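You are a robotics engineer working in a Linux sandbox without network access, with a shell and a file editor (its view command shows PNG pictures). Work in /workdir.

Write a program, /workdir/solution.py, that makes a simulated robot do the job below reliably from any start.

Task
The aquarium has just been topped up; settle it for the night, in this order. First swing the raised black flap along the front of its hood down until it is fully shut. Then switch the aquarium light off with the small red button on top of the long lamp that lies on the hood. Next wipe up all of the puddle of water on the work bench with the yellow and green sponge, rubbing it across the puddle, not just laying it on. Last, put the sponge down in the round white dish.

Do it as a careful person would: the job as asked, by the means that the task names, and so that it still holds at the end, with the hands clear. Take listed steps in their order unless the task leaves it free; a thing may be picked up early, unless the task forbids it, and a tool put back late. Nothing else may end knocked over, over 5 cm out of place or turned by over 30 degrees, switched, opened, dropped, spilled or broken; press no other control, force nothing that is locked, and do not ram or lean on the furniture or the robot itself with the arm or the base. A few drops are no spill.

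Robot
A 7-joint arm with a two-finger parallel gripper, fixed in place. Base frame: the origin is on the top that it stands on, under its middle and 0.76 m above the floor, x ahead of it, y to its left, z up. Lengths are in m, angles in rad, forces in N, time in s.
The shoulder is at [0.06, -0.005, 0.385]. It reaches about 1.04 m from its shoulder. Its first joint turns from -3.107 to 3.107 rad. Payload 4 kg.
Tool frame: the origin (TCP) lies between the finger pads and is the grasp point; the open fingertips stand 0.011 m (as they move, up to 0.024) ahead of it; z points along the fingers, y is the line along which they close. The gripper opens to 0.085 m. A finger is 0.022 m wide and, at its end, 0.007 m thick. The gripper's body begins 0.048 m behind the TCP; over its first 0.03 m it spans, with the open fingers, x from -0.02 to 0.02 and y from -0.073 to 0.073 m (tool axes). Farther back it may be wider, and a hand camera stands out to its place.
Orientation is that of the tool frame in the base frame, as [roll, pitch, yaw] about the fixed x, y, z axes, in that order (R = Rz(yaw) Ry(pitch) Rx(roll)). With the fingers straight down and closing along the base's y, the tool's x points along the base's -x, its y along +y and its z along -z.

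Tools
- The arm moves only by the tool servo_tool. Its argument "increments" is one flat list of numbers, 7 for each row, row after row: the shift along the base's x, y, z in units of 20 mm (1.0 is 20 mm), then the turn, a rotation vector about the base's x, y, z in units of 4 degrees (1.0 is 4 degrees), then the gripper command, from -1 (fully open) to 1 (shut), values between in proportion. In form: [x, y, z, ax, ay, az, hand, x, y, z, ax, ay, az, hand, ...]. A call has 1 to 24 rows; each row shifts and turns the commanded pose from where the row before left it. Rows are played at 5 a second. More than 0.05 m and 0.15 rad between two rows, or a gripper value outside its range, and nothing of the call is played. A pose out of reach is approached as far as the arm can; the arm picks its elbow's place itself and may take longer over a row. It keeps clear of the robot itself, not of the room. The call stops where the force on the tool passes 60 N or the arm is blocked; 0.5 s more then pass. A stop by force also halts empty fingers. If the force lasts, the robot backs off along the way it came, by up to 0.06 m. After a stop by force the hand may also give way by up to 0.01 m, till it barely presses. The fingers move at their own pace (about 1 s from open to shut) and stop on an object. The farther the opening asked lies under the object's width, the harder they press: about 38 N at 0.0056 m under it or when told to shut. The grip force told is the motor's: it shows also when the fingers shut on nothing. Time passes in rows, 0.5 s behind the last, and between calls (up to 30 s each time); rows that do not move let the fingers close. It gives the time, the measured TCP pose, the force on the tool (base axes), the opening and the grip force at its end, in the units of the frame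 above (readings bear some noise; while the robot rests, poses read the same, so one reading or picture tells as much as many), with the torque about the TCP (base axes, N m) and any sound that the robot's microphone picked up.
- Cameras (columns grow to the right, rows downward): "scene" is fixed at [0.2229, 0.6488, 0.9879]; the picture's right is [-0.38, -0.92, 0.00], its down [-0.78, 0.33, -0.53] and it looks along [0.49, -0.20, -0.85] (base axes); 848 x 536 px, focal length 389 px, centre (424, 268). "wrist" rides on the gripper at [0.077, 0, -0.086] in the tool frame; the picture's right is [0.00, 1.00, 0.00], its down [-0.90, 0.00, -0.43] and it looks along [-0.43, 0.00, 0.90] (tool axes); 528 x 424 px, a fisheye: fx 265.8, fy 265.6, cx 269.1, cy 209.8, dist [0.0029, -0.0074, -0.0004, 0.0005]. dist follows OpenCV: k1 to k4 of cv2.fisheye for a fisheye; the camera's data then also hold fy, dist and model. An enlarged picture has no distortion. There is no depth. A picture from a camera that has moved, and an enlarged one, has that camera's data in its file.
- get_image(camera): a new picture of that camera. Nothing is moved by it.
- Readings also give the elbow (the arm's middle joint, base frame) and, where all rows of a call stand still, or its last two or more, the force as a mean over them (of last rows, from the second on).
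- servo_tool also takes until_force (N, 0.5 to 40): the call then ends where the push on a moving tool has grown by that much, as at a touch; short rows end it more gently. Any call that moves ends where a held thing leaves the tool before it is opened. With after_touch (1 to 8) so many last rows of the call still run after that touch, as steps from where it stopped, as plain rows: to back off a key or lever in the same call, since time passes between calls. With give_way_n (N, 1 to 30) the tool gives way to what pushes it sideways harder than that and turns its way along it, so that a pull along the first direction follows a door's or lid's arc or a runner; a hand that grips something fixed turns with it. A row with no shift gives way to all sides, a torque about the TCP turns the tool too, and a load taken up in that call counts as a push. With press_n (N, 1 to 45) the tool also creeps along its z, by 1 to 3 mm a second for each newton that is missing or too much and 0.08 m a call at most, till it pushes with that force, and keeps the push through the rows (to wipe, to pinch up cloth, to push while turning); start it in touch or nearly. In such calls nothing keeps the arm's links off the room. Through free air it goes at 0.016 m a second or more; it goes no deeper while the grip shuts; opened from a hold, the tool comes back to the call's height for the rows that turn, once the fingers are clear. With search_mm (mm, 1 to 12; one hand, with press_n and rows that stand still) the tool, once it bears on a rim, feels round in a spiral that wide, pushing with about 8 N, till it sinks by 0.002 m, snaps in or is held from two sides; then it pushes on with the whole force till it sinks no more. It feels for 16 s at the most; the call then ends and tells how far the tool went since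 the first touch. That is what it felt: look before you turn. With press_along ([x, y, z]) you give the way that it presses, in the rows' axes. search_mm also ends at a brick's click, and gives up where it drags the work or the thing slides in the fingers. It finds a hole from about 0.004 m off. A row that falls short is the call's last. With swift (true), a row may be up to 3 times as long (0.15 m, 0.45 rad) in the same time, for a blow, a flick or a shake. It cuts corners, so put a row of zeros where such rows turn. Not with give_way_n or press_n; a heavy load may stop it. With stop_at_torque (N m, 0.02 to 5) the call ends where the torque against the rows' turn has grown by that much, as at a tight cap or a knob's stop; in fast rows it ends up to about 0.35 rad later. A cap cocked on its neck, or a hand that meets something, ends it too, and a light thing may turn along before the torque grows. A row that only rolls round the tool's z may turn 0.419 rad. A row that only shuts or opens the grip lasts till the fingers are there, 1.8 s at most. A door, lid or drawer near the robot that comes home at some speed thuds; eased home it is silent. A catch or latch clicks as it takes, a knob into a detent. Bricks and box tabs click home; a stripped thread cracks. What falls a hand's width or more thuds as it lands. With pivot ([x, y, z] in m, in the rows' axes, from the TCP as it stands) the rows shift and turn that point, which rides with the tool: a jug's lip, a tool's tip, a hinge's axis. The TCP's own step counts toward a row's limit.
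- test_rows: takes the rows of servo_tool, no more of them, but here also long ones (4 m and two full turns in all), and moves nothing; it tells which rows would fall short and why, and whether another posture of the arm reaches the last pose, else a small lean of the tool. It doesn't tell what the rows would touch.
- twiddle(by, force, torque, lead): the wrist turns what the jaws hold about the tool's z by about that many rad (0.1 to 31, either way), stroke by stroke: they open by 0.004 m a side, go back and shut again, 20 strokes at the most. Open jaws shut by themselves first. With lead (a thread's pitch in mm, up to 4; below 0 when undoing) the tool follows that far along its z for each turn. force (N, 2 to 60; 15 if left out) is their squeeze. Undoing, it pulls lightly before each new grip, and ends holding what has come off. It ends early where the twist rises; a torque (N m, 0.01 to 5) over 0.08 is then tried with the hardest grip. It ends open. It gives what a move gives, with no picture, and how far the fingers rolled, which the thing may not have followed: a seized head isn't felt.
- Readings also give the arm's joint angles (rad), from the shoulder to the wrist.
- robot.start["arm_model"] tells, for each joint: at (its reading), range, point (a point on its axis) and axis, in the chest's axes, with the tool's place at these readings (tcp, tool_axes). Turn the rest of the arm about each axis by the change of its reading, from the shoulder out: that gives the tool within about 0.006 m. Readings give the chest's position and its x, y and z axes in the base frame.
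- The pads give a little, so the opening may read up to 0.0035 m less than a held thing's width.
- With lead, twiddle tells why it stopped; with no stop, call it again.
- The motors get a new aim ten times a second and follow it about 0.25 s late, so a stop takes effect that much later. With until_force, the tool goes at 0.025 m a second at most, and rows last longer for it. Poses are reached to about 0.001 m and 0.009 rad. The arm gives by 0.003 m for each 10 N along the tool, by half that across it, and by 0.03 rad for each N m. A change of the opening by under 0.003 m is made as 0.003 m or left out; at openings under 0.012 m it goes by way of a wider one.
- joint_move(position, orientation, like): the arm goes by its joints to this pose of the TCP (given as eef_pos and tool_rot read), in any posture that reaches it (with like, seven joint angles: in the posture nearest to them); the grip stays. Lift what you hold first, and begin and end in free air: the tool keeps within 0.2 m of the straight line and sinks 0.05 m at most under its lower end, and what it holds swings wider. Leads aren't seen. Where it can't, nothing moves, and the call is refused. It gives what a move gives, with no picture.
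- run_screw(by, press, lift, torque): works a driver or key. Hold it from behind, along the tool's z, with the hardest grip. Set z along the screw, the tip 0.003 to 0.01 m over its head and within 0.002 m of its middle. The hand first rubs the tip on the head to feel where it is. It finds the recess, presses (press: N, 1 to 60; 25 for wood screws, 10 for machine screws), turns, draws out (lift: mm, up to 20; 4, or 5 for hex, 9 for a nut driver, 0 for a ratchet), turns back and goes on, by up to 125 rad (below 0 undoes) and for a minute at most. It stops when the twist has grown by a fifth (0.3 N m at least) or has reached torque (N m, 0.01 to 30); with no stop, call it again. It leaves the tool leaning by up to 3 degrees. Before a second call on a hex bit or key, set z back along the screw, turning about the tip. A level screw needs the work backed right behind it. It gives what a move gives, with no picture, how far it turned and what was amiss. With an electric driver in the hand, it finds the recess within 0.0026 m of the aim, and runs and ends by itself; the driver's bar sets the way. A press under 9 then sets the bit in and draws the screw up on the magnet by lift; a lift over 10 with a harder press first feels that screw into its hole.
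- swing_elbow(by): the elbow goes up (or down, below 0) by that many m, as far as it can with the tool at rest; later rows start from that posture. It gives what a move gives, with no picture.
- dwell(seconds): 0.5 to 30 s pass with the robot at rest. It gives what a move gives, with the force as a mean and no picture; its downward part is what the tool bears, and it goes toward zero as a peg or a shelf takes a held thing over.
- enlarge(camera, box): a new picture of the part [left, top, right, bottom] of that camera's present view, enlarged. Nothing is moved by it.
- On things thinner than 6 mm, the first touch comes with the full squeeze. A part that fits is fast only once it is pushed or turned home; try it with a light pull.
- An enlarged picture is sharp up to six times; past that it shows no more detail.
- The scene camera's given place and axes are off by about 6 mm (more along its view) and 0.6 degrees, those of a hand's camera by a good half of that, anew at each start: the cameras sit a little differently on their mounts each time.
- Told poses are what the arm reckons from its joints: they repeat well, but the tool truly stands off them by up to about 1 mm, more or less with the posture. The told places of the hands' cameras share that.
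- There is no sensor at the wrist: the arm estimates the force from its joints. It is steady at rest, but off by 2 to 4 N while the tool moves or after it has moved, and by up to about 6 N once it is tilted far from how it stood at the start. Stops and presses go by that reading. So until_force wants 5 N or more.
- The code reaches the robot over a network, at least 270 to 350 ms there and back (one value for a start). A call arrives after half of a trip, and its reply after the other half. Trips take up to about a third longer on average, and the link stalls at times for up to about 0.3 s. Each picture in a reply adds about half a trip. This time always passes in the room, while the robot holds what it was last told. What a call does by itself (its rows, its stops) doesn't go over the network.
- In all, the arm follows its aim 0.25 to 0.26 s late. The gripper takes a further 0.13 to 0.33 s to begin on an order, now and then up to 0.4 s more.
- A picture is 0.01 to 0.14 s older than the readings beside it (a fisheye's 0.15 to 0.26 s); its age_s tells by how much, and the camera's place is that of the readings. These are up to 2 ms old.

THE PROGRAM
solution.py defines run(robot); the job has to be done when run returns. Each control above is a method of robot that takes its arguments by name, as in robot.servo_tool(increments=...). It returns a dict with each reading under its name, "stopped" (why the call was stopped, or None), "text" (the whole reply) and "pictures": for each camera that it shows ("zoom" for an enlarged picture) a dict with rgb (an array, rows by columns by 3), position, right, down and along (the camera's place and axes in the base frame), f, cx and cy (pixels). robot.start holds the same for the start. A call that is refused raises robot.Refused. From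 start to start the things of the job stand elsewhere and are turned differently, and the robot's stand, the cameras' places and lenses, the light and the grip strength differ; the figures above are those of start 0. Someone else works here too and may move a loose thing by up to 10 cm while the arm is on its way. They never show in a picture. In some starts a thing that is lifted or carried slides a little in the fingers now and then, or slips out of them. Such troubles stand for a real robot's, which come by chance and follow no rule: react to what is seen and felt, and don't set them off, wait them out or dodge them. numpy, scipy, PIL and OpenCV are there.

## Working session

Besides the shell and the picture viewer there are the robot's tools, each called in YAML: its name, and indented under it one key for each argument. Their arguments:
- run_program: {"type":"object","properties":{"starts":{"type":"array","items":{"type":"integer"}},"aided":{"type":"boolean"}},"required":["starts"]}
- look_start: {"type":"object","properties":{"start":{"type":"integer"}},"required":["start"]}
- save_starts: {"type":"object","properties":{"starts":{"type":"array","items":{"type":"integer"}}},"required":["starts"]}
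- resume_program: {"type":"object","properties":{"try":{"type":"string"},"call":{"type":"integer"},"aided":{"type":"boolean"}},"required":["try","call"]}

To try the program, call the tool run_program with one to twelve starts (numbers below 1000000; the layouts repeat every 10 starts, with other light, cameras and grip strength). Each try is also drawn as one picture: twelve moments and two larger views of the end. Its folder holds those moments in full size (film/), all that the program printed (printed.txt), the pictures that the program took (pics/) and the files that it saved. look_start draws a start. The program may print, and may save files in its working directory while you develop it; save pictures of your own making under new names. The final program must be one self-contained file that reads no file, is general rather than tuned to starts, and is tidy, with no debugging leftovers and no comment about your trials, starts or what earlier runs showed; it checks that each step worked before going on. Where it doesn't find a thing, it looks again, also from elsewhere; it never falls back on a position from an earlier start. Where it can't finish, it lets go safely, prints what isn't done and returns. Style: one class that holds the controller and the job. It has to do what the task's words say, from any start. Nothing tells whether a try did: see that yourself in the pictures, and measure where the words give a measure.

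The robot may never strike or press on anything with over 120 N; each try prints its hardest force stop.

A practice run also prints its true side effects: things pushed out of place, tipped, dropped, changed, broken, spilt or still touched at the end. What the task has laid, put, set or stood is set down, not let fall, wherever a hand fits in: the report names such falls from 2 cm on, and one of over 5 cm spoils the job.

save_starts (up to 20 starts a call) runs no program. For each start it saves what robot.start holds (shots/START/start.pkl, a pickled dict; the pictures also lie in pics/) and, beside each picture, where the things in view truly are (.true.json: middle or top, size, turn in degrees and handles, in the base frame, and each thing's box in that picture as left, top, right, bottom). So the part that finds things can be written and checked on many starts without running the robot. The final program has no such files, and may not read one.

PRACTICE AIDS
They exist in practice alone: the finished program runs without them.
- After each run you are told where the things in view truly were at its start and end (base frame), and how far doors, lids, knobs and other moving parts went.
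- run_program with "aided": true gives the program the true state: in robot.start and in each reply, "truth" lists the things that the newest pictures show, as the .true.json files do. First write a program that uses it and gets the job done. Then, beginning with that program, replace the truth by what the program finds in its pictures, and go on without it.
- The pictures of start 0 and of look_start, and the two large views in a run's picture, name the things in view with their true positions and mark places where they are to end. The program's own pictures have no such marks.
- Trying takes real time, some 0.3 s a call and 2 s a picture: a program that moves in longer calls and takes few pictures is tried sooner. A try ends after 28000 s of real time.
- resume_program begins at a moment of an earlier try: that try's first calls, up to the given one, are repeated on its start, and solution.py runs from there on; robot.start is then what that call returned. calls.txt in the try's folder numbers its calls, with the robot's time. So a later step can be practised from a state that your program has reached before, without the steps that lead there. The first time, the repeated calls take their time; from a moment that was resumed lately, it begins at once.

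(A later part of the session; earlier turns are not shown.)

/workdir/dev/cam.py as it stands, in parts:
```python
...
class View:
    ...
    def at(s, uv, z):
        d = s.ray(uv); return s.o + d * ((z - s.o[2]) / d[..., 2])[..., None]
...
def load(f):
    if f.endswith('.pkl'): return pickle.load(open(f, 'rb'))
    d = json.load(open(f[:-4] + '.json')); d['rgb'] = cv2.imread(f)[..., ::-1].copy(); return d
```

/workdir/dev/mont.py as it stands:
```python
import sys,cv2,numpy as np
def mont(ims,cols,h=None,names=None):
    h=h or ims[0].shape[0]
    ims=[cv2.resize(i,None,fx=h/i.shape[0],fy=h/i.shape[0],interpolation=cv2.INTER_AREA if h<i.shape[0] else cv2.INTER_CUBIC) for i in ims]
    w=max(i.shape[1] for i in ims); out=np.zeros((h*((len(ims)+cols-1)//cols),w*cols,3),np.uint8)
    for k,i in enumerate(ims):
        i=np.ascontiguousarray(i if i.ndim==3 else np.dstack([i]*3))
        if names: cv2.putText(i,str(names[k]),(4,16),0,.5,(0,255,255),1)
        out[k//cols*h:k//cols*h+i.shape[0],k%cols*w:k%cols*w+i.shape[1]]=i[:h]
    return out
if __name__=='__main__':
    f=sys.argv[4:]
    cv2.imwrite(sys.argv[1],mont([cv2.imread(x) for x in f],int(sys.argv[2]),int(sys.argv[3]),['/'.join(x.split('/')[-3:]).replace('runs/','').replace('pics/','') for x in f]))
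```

```bash
cd /workdir/runs/006_start0; cut -c1-150 printed.txt | head -9; python3 ../../dev/mont.py ../../v/m.png 4 424 hub2.png over.png over2.png down.png held.png up.png pre.png look.png; python3 ../../dev/mont.py ../../v/m2.png 2 400 held_s.png press_s.png w1_s.png w2_s.png
```

```text
hub2 t 5.9 p [0.3793, 0.081, 0.2505] F [-0.6, -2.1, 0.3] M [0.32, -0.16, -0.08] gap 0.0851 0.1 q [0.623, 0.473, 0.518, 1.895, -0.213, 1.101, 0.257] el
over t 8.7 p [0.3912, -0.0797, 0.1199] F [0.0, 0.3, 0.6] M [-0.17, 0.1, 0.08] gap 0.0851 0.0 q [0.206, 0.723, 0.401, 2.051, -0.127, 0.597, 0.932] el [
over t 10.6 p [0.3904, -0.08, 0.0697] F [1.4, -0.1, -0.2] M [-0.09, 0.08, -0.06] gap 0.0851 0.0 q [0.169, 0.843, 0.346, 2.054, -0.159, 0.469, 0.934] e
down t 13.6 p [0.391, -0.0801, 0.0296] F [1.0, 0.3, 1.1] M [0.0, 0.07, 0.09] gap 0.0851 0.0 q [0.141, 0.942, 0.304, 2.042, -0.173, 0.377, 0.935] el [0
g-0.3 t 16.0 p [0.3916, -0.0798, 0.031] F [1.9, 0.4, 3.2] M [0.1, 0.08, 0.1] gap 0.0563 4.3 q [0.141, 0.939, 0.304, 2.042, -0.173, 0.379, 0.935] el [0
g-0.2 t 18.1 p [0.3915, -0.0794, 0.0322] F [-0.6, 1.1, 3.0] M [-0.11, -0.26, 0.1] gap 0.0458 4.8 q [0.143, 0.937, 0.305, 2.044, -0.173, 0.38, 0.934] e
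g-0.1 t 20.1 p [0.3917, -0.0798, 0.031] F [1.5, 0.7, 3.9] M [-0.24, 0.12, 0.04] gap 0.0473 6.9 q [0.143, 0.939, 0.305, 2.04, -0.173, 0.38, 0.934] el [
g0.1 t 21.8 p [0.3915, -0.0793, 0.0324] F [2.2, -1.6, 5.2] M [0.09, -0.07, -0.08] gap 0.0399 9.6 q [0.143, 0.937, 0.305, 2.044, -0.173, 0.38, 0.932] e
up t 24.2 p [0.3904, -0.0804, 0.0778] F [1.0, -1.3, -0.2] M [0.22, 0.16, 0.01] gap 0.0392 6.7 q [0.166, 0.82, 0.344, 2.059, -0.134, 0.482, 0.925] el [
```

View /workdir/v/m.png

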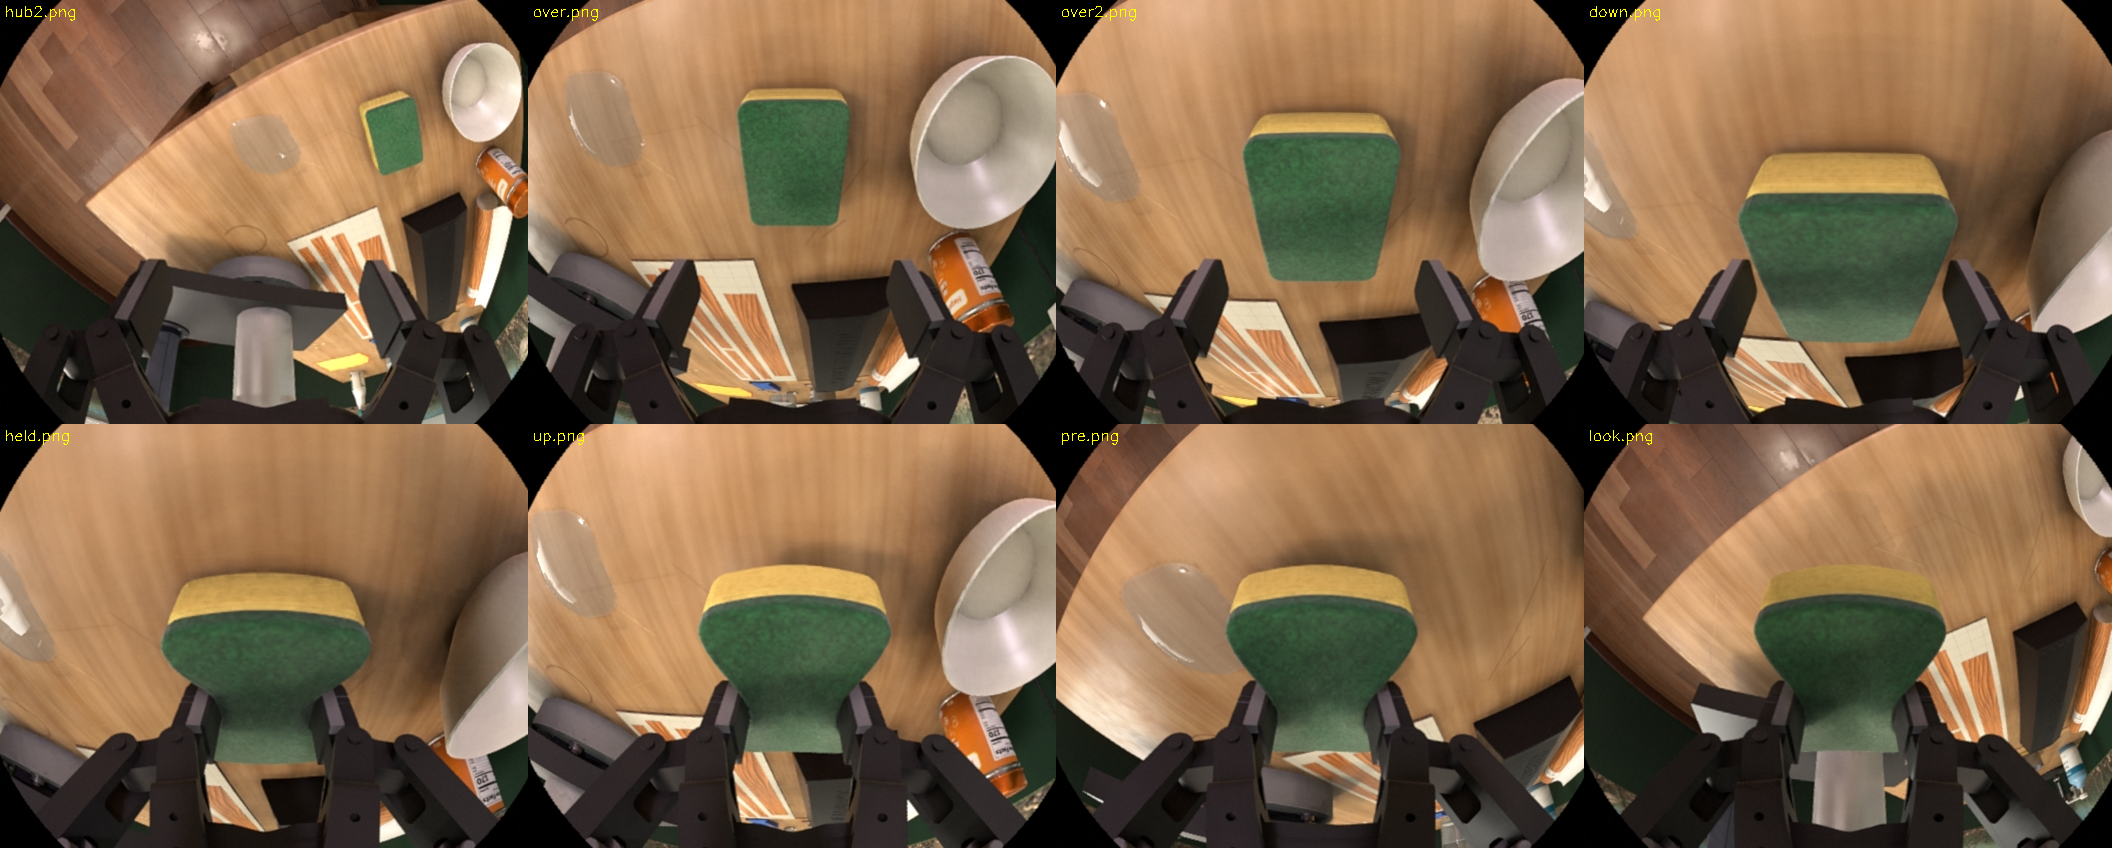

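View /workdir/v/m2.png

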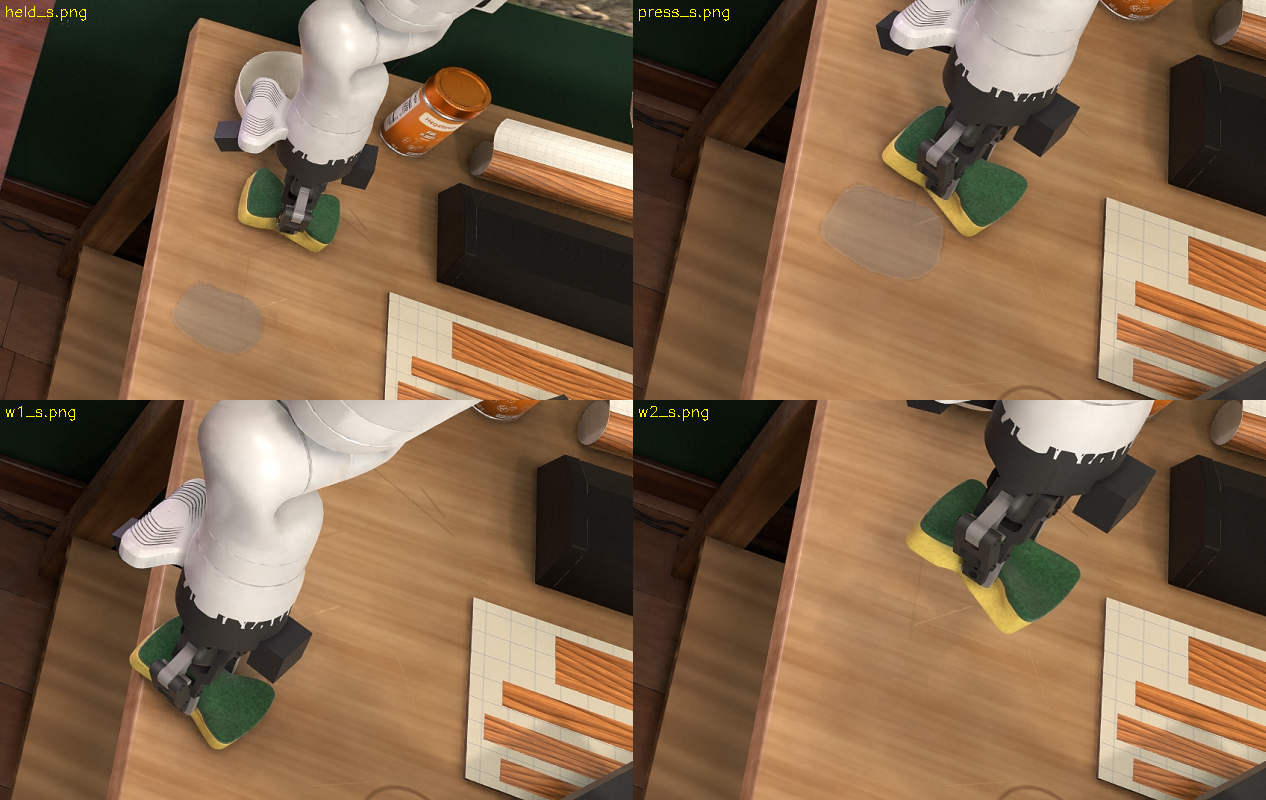

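save_starts:
  starts: [20,21,22,23,24,25,26,27,28,29,30,31,32,33,34,35,36,37,38,39]

```text
shots/20: start.pkl, pics/000_scene.true.json, pics/000_wrist.true.json
shots/21: start.pkl, pics/000_scene.true.json, pics/000_wrist.true.json
shots/22: start.pkl, pics/000_scene.true.json, pics/000_wrist.true.json
shots/23: start.pkl, pics/000_scene.true.json, pics/000_wrist.true.json
shots/24: start.pkl, pics/000_scene.true.json, pics/000_wrist.true.json
shots/25: start.pkl, pics/000_scene.true.json, pics/000_wrist.true.json
shots/26: start.pkl, pics/000_scene.true.json, pics/000_wrist.true.json
shots/27: start.pkl, pics/000_scene.true.json, pics/000_wrist.true.json
shots/28: start.pkl, pics/000_scene.true.json, pics/000_wrist.true.json
shots/29: start.pkl, pics/000_scene.true.json, pics/000_wrist.true.json
shots/30: start.pkl, pics/000_scene.true.json, pics/000_wrist.true.json
shots/31: start.pkl, pics/000_scene.true.json, pics/000_wrist.true.json
shots/32: start.pkl, pics/000_scene.true.json, pics/000_wrist.true.json
shots/33: start.pkl, pics/000_scene.true.json, pics/000_wrist.true.json
shots/34: start.pkl, pics/000_scene.true.json, pics/000_wrist.true.json
shots/35: start.pkl, pics/000_scene.true.json, pics/000_wrist.true.json
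shots/36: start.pkl, pics/000_scene.true.json, pics/000_wrist.true.json
shots/37: start.pkl, pics/000_scene.true.json, pics/000_wrist.true.json
shots/38: start.pkl, pics/000_scene.true.json, pics/000_wrist.true.json
shots/39: start.pkl, pics/000_scene.true.json, pics/000_wrist.true.json
```

save_starts:
  starts: [40,41,42,43,44,45,46,47,48,49,50,51,52,53,54,55,56,57,58,59]

```text
shots/40: start.pkl, pics/000_scene.true.json, pics/000_wrist.true.json
shots/41: start.pkl, pics/000_scene.true.json, pics/000_wrist.true.json
shots/42: start.pkl, pics/000_scene.true.json, pics/000_wrist.true.json
shots/43: start.pkl, pics/000_scene.true.json, pics/000_wrist.true.json
shots/44: start.pkl, pics/000_scene.true.json, pics/000_wrist.true.json
shots/45: start.pkl, pics/000_scene.true.json, pics/000_wrist.true.json
shots/46: start.pkl, pics/000_scene.true.json, pics/000_wrist.true.json
shots/47: start.pkl, pics/000_scene.true.json, pics/000_wrist.true.json
shots/48: start.pkl, pics/000_scene.true.json, pics/000_wrist.true.json
shots/49: start.pkl, pics/000_scene.true.json, pics/000_wrist.true.json
shots/50: start.pkl, pics/000_scene.true.json, pics/000_wrist.true.json
shots/51: start.pkl, pics/000_scene.true.json, pics/000_wrist.true.json
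shots/52: start.pkl, pics/000_scene.true.json, pics/000_wrist.true.json
shots/53: start.pkl, pics/000_scene.true.json, pics/000_wrist.true.json
shots/54: start.pkl, pics/000_scene.true.json, pics/000_wrist.true.json
shots/55: start.pkl, pics/000_scene.true.json, pics/000_wrist.true.json
shots/56: start.pkl, pics/000_scene.true.json, pics/000_wrist.true.json
shots/57: start.pkl, pics/000_scene.true.json, pics/000_wrist.true.json
shots/58: start.pkl, pics/000_scene.true.json, pics/000_wrist.true.json
shots/59: start.pkl, pics/000_scene.true.json, pics/000_wrist.true.json
```

save_starts:
  starts: [60,61,62,63,64,65,66,67,68,69,70,71,72,73,74,75,76,77,78,79]

```text
shots/60: start.pkl, pics/000_scene.true.json, pics/000_wrist.true.json
shots/61: start.pkl, pics/000_scene.true.json, pics/000_wrist.true.json
shots/62: start.pkl, pics/000_scene.true.json, pics/000_wrist.true.json
shots/63: start.pkl, pics/000_scene.true.json, pics/000_wrist.true.json
shots/64: start.pkl, pics/000_scene.true.json, pics/000_wrist.true.json
shots/65: start.pkl, pics/000_scene.true.json, pics/000_wrist.true.json
shots/66: start.pkl, pics/000_scene.true.json, pics/000_wrist.true.json
shots/67: start.pkl, pics/000_scene.true.json, pics/000_wrist.true.json
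shots/68: start.pkl, pics/000_scene.true.json, pics/000_wrist.true.json
shots/69: start.pkl, pics/000_scene.true.json, pics/000_wrist.true.json
shots/70: start.pkl, pics/000_scene.true.json, pics/000_wrist.true.json
shots/71: start.pkl, pics/000_scene.true.json, pics/000_wrist.true.json
shots/72: start.pkl, pics/000_scene.true.json, pics/000_wrist.true.json
shots/73: start.pkl, pics/000_scene.true.json, pics/000_wrist.true.json
shots/74: start.pkl, pics/000_scene.true.json, pics/000_wrist.true.json
shots/75: start.pkl, pics/000_scene.true.json, pics/000_wrist.true.json
shots/76: start.pkl, pics/000_scene.true.json, pics/000_wrist.true.json
shots/77: start.pkl, pics/000_scene.true.json, pics/000_wrist.true.json
shots/78: start.pkl, pics/000_scene.true.json, pics/000_wrist.true.json
shots/79: start.pkl, pics/000_scene.true.json, pics/000_wrist.true.json
```

```bash
cd /workdir; cat > dev/util.py <<'EOF'
import sys; sys.path.insert(0,'/workdir/dev')
from cam import *; from mont import mont
np.set_printoptions(precision=3,suppress=True,linewidth=200)
UP=np.array([0,0,1.])
def truth(s):
    T={}
    for k in (s%10,s):
        for c in ('wrist','scene'):
            for t in json.load(open(f'/workdir/shots/{k}/pics/000_{c}.true.json'))['things']: T[t['name']]=t
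    a=np.array(T['feeding flap']['axis']);a/=np.linalg.norm(a);n=np.array([-a[1],a[0],0]);B=np.array(T['strip light button']['centre'])
    return T,B,a,n
EOF
cat > dev/t5.py <<'EOF'
from util import *
def glow(v):
    im=v.rgb.astype(np.float32); r,g,b=np.moveaxis(cv2.GaussianBlur(im,(0,0),2),2,0)
    y=im.mean(2); rough=cv2.GaussianBlur(np.abs(cv2.GaussianBlur(y,(0,0),.8)-cv2.GaussianBlur(y,(0,0),2.5)),(0,0),3)
    m=(g>100)&((r+b)/2>1.03*g)&(b>.95*g)&(r>g)&(rough>4)
    return cv2.morphologyEx(m.astype(np.uint8),cv2.MORPH_OPEN,np.ones((3,3)))
ims=[];err=[]
for s in range(80):
    T,B,a,n=truth(s); d=load(f'shots/{s}/start.pkl'); C=B+a*.17+n*.03
    p=np.array(d['eef_pos']); line=f'{s} eef {np.array([a@(p-B),n@(p-B),p[2]])} '
    for c in ('scene','wrist'):
        v=View(d['pictures'][c]); m=glow(v)
        den=cv2.GaussianBlur(m.astype(np.float32),(0,0),15); y,x=np.unravel_index(den.argmax(),den.shape)
        P=v.at(np.array([x,y],float),.15)
        line+=f'{c} {den.max():.2f} {np.array([a@(P-B),n@(P-B)])} '
        if s in (4,7,14,18,16,24,33,42,57,68):
            im=v.rgb[...,::-1].copy(); im[m>0]=(0,255,0); ims.append(im)
    print(line, np.round(d['joint angles'],1))
cv2.imwrite('v/m.png',mont(ims,4,280))
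EOF
python3 dev/t5.py
```

```text
0 eef [-0.292  0.251  0.547] scene 0.88 [0.108 0.136] wrist 0.92 [-0.059  0.024]  [ 0.   0.3 -0.6  1.1  0.1  1.8  2.6]
1 eef [-0.295  0.315  0.548] scene 0.88 [0.122 0.126] wrist 0.90 [-0.039  0.122]  [ 0.4  0.2 -0.3  1.2  0.1  1.8  2.5]
2 eef [-0.372  0.278  0.587] scene 0.97 [-0.04  -0.026] wrist 0.85 [-0.036  0.107]  [-0.2  0.   0.4  1.2 -0.   1.9 -2.6]
3 eef [-0.338  0.247  0.548] scene 0.90 [0.096 0.137] wrist 0.90 [-0.     0.134]  [ 1.2  0.1  0.1  1.3 -0.   1.7  2. ]
4 eef [-0.339  0.495  0.548] scene 0.75 [-0.009  0.046] wrist 0.67 [-0.08   0.088]  [-1.   0.4 -1.7  1.4  0.4  1.8  2.5]
5 eef [-0.441  0.177  0.547] scene 0.91 [0.074 0.165] wrist 0.85 [-0.076  0.016]  [ 1.9 -0.4  1.3  1.4  0.4  1.8  2.6]
6 eef [-0.371  0.28   0.585] scene 0.90 [0.141 0.133] wrist 0.90 [-0.027  0.109]  [ 0.4  0.   0.   1.2 -0.   1.9  2.7]
7 eef [-0.552  0.099  0.59 ] scene 0.94 [0.088 0.175] wrist 0.58 [-0.041  0.112]  [-0.   0.   0.4  1.2 -0.   1.9 -2.7]
8 eef [-0.421  0.202  0.548] scene 0.81 [-0.01  -0.073] wrist 0.85 [-0.025  0.062]  [-0.4  0.   0.5  1.4 -0.   1.7 -2.3]
9 eef [-0.394  0.175  0.619] scene 0.59 [0.365 0.128] wrist 0.88 [-0.044  0.035]  [ 0.9  0.1  0.   1.  -0.   2.   2.2]
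10 eef [-0.521  0.116  0.548] scene 0.95 [0.078 0.158] wrist 0.68 [-0.065 -0.07 ]  [-0.   0.   0.3  1.4 -0.   1.7 -2.8]
11 eef [-0.283  0.272  0.547] scene 0.88 [0.104 0.154] wrist 0.90 [-0.001  0.142]  [ 0.2  0.3 -0.5  1.1  0.1  1.8  2.6]
12 eef [-0.563  0.095  0.548] scene 0.80 [0.051 0.2  ] wrist 0.93 [-0.066 -0.01 ]  [-1.   0.1  0.4  1.3 -0.   1.7 -1.8]
13 eef [-0.364  0.209  0.548] scene 0.88 [0.086 0.151] wrist 0.92 [-0.054  0.016]  [ 1.1  0.1  0.1  1.3 -0.   1.7  2.1]
14 eef [-0.344  0.358  0.548] scene 0.93 [-0.065 -0.048] wrist 0.82 [-0.061  0.013]  [-0.2  0.   0.1  1.4  0.   1.7 -2.9]
15 eef [-0.273  0.302  0.548] scene 0.93 [0.117 0.116] wrist 0.92 [-0.029  0.126]  [ 0.3  0.3 -0.3  1.1  0.1  1.8  2.5]
16 eef [-0.341  0.503  0.548] scene 0.91 [0.165 0.148] wrist 0.87 [0.053 0.168]  [ 1.2  0.1  0.1  1.3 -0.   1.7  2.1]
17 eef [-0.445  0.173  0.547] scene 0.91 [0.106 0.159] wrist 0.91 [-0.063  0.009]  [-2.1 -0.5 -1.2  1.4 -0.5  1.9 -2.4]
18 eef [-0.504  0.126  0.58 ] scene 0.81 [0.087 0.206] wrist 0.91 [-0.057 -0.018]  [-0.8  0.1  0.3  1.2 -0.   1.8 -2. ]
19 eef [-0.426  0.146  0.547] scene 0.85 [0.076 0.142] wrist 0.94 [-0.056  0.002]  [ 0.8  0.   0.1  1.4 -0.   1.7  2.4]
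20 eef [-0.472  0.149  0.548] scene 0.95 [0.059 0.153] wrist 0.91 [-0.065 -0.032]  [-2.1 -0.5 -1.2  1.4 -0.5  1.9 -2.4]
21 eef [-0.38   0.263  0.548] scene 0.88 [0.114 0.146] wrist 0.87 [-0.066  0.034]  [0.4 0.  0.1 1.4 0.  1.7 2.8]
22 eef [-0.348  0.542  0.548] scene 0.92 [-0.065 -0.045] wrist 0.84 [-0.057  0.074]  [ 0.4  0.   0.1  1.4 -0.   1.7  2.8]
23 eef [-0.326  0.269  0.547] scene 0.58 [0.062 0.141] wrist 0.89 [0.059 0.139]  [ 1.3  0.1  0.1  1.3 -0.   1.7  1.9]
24 eef [-0.335  0.42   0.547] scene 0.73 [0.046 0.209] wrist 0.84 [-0.058  0.075]  [ 1.8 -0.5  1.2  1.4  0.5  1.9  2.6]
25 eef [-0.6    0.081  0.548] scene 0.90 [0.094 0.178] wrist 0.57 [-0.043  0.109]  [-0.2  0.   0.4  1.4 -0.   1.7 -2.6]
26 eef [-0.347  0.531  0.548] scene 0.86 [0.077 0.14 ] wrist 0.78 [0.064 0.164]  [ 1.2  0.1  0.1  1.3 -0.   1.7  2. ]
27 eef [-0.56   0.095  0.548] scene 0.83 [0.118 0.123] wrist 0.64 [-0.068 -0.073]  [-0.2  0.   0.2  1.4 -0.   1.7 -2.7]
28 eef [-0.338  0.39   0.547] scene 0.94 [-0.06  -0.038] wrist 0.84 [-0.069  0.   ]  [ 1.8 -0.5  1.2  1.4  0.5  1.9  2.6]
29 eef [-0.307  0.313  0.547] scene 0.66 [0.376 0.133] wrist 0.88 [0.079 0.149]  [ 1.3  0.1 -0.1  1.3  0.   1.7  1.7]
30 eef [-0.464  0.156  0.548] scene 0.82 [0.129 0.122] wrist 0.55 [-0.139  0.137]  [ 1.9 -0.5  1.2  1.4  0.5  1.9  2.6]
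31 eef [-0.391  0.242  0.548] scene 0.91 [0.06  0.159] wrist 0.93 [-0.05  -0.008]  [ 2.1 -0.3  1.3  1.4  0.3  1.8  2.5]
32 eef [-0.455  0.164  0.548] scene 0.94 [-0.06  -0.034] wrist 0.84 [-0.041 -0.009]  [-0.5  0.1  0.5  1.3 -0.   1.7 -2.2]
33 eef [-0.285  0.417  0.547] scene 0.48 [0.371 0.146] wrist 0.90 [0.098 0.154]  [ 0.9  0.3 -1.1  1.2  0.3  1.8  1.2]
34 eef [-0.583  0.086  0.548] scene 0.95 [0.185 0.222] wrist 0.92 [-0.061 -0.007]  [-1.2  0.1  0.3  1.3 -0.   1.7 -1.7]
35 eef [-0.511  0.122  0.548] scene 0.97 [0.319 0.247] wrist 0.74 [-0.062 -0.054]  [-0.2  0.   0.1  1.4  0.   1.7 -2.9]
36 eef [-0.343  0.518  0.579] scene 0.88 [-0.053  0.01 ] wrist 0.80 [0.022 0.173]  [ 1.2  0.1  0.1  1.2 -0.   1.8  2. ]
37 eef [-0.511  0.121  0.548] scene 0.88 [0.11  0.155] wrist 0.79 [-0.06  -0.058]  [-0.   0.   0.2  1.4 -0.   1.7 -2.9]
38 eef [-0.363  0.296  0.581] scene 0.91 [-0.039 -0.005] wrist 0.86 [-0.034  0.134]  [-0.1  0.   0.4  1.3 -0.   1.8 -2.7]
39 eef [-0.347  0.232  0.547] scene 0.67 [0.348 0.123] wrist 0.90 [-0.017  0.139]  [ 1.2  0.1  0.1  1.3 -0.   1.7  2. ]
40 eef [-0.292  0.251  0.547] scene 0.84 [0.167 0.172] wrist 0.89 [-0.039  0.09 ]  [ 0.   0.3 -0.5  1.1  0.1  1.8  2.6]
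41 eef [-0.373  0.275  0.582] scene 0.87 [0.076 0.162] wrist 0.86 [-0.037  0.095]  [ 0.5  0.   0.1  1.3 -0.   1.8  2.8]
42 eef [-0.364  0.295  0.576] scene 0.87 [-0.06  -0.045] wrist 0.81 [-0.04   0.151]  [-0.1  0.   0.3  1.3 -0.   1.8 -2.7]
43 eef [-0.399  0.169  0.572] scene 0.75 [0.15  0.012] wrist 0.91 [-0.058 -0.005]  [ 0.9  0.1  0.1  1.3 -0.   1.8  2.3]
44 eef [-0.347  0.344  0.569] scene 0.81 [0.16  0.197] wrist 0.82 [-0.062 -0.032]  [-0.   0.   0.3  1.3 -0.   1.8 -2.8]
45 eef [-0.369  0.285  0.583] scene 0.59 [0.124 0.206] wrist 0.88 [-0.038  0.115]  [ 0.4  0.   0.   1.2 -0.   1.9  2.7]
46 eef [-0.547  0.101  0.548] scene 0.90 [0.095 0.142] wrist 0.66 [-0.065 -0.068]  [-0.1  0.   0.3  1.4 -0.   1.7 -2.7]
47 eef [-0.338  0.39   0.547] scene 0.75 [ 6.259 -4.968] wrist 0.84 [-0.016  0.145]  [ 0.8  0.   0.1  1.4 -0.   1.7  2.4]
48 eef [-0.517  0.117  0.548] scene 0.95 [-0.08  -0.026] wrist 0.90 [-0.065 -0.014]  [-0.9  0.1  0.3  1.3 -0.   1.7 -1.9]
49 eef [-0.443  0.134  0.548] scene 0.87 [0.109 0.156] wrist 0.94 [-0.055  0.013]  [ 0.8  0.   0.1  1.4 -0.   1.7  2.4]
50 eef [-0.335  0.437  0.571] scene 0.95 [0.124 0.157] wrist 0.80 [0.011 0.161]  [ 1.   0.1  0.1  1.3 -0.   1.8  2.2]
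51 eef [-0.587  0.084  0.548] scene 0.87 [0.076 0.175] wrist 0.55 [-0.045  0.116]  [-0.2  0.   0.3  1.4 -0.   1.7 -2.6]
52 eef [-0.335  0.456  0.548] scene 0.87 [-0.055 -0.021] wrist 0.78 [-0.063  0.043]  [ 1.9 -0.4  1.3  1.4  0.4  1.8  2.6]
53 eef [-0.287  0.38   0.541] scene 0.87 [0.105 0.141] wrist 0.93 [0.073 0.145]  [ 1.   0.2 -0.8  1.2  0.2  1.8  1.4]
54 eef [-0.291  0.375  0.548] scene 0.95 [-0.068 -0.021] wrist 0.71 [-0.065  0.042]  [ 0.6  0.2  0.9  1.3 -0.1  1.8 -2.8]
55 eef [-0.258  0.474  0.548] scene 0.88 [0.083 0.195] wrist 0.83 [0.079 0.156]  [ 1.   0.3  0.1  1.1 -0.   1.8  2.2]
56 eef [-0.276  0.337  0.548] scene 0.93 [-0.081 -0.026] wrist 0.90 [-0.035  0.13 ]  [ 0.5  0.2 -0.1  1.2  0.   1.8  2.5]
57 eef [-0.345  0.526  0.57 ] scene 0.93 [0.079 0.155] wrist 0.84 [0.013 0.178]  [ 1.2  0.1  0.1  1.2 -0.   1.8  2. ]
58 eef [-0.349  0.338  0.548] scene 0.84 [-0.064 -0.031] wrist 0.79 [-0.069 -0.029]  [-0.1  0.   0.3  1.4 -0.   1.7 -2.8]
59 eef [-0.341  0.11   0.547] scene 0.95 [0.065 0.14 ] wrist 0.94 [-0.053  0.002]  [ 0.9  0.3  0.1  1.1 -0.   1.8  2.3]
60 eef [-0.341  0.376  0.548] scene 0.88 [-0.025  0.025] wrist 0.86 [-0.05   0.154]  [ 0.8  0.   0.1  1.4 -0.   1.7  2.4]
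61 eef [-0.34   0.379  0.548] scene 0.89 [0.082 0.173] wrist 0.78 [0.076 0.143]  [ 0.8  0.   0.1  1.4 -0.   1.7  2.4]
62 eef [-0.338  0.397  0.548] scene 0.89 [-0.052 -0.062] wrist 0.90 [-0.061  0.033]  [ 1.8 -0.5  1.2  1.4  0.5  1.9  2.6]
63 eef [-0.445  0.132  0.548] scene 0.84 [0.022 0.152] wrist 0.94 [-0.058  0.001]  [ 0.8  0.   0.1  1.4 -0.   1.7  2.4]
64 eef [-0.341  0.507  0.548] scene 0.93 [-0.043 -0.015] wrist 0.68 [-0.068  0.064]  [ 2.  -0.3  1.3  1.4  0.3  1.8  2.5]
65 eef [-0.341  0.377  0.583] scene 0.98 [0.273 0.239] wrist 0.86 [-0.018  0.137]  [ 0.8  0.1  0.1  1.2 -0.   1.9  2.4]
66 eef [-0.379  0.263  0.548] scene 0.82 [0.054 0.162] wrist 0.92 [-0.057 -0.002]  [ 2.1 -0.3  1.4  1.4  0.3  1.8  2.4]
67 eef [-0.43   0.19   0.547] scene 0.83 [0.142 0.113] wrist 0.91 [-0.066 -0.001]  [ 1.9 -0.3  1.3  1.4  0.3  1.8  2.6]
68 eef [-0.336  0.467  0.547] scene 0.87 [0.097 0.137] wrist 0.86 [-0.069  0.052]  [ 1.9 -0.3  1.3  1.4  0.3  1.8  2.6]
69 eef [-0.291  0.356  0.543] scene 0.88 [0.121 0.064] wrist 0.84 [0.047 0.153]  [ 1.   0.2 -0.7  1.2  0.1  1.8  1.5]
70 eef [-0.347  0.345  0.601] scene 0.86 [0.105 0.16 ] wrist 0.87 [-0.028  0.133]  [ 0.7  0.1  0.1  1.2 -0.   1.9  2.5]
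71 eef [-0.343  0.516  0.591] scene 0.93 [0.117 0.147] wrist 0.85 [0.081 0.156]  [ 1.2  0.1  0.1  1.1 -0.   1.9  2. ]
72 eef [-0.34   0.502  0.548] scene 0.94 [-0.057 -0.032] wrist 0.65 [-0.084  0.08 ]  [ 2.  -0.3  1.3  1.4  0.3  1.8  2.5]
73 eef [-0.38   0.19   0.583] scene 0.97 [0.077 0.144] wrist 0.90 [-0.047  0.03 ]  [ 1.   0.1  0.1  1.2 -0.   1.9  2.2]
74 eef [-0.338  0.495  0.593] scene 0.93 [-0.047  0.005] wrist 0.76 [-0.054  0.028]  [ 2.1 -0.4  1.3  1.2  0.4  2.   2.5]
75 eef [-0.427  0.193  0.576] scene 0.81 [0.07  0.162] wrist 0.90 [-0.063 -0.018]  [-1.   0.3 -1.6  1.3  0.4  1.9  2.7]
76 eef [-0.346  0.35   0.596] scene 0.78 [0.076 0.155] wrist 0.88 [-0.027  0.12 ]  [ 0.7  0.1  0.1  1.2 -0.   1.9  2.5]
77 eef [-0.359  0.308  0.609] scene 0.90 [0.159 0.187] wrist 0.80 [-0.064  0.025]  [0.5 0.1 0.  1.1 0.  1.9 2.6]
78 eef [-0.389  0.244  0.548] scene 0.79 [0.027 0.198] wrist 0.76 [-0.036  0.116]  [-0.3  0.   0.4  1.4 -0.   1.7 -2.5]
79 eef [-0.204  0.492  0.548] scene 0.78 [0.102 0.077] wrist 0.71 [-0.041  0.171]  [ 1.7  0.4 -0.2  0.9  0.1  1.9  1.3]
```

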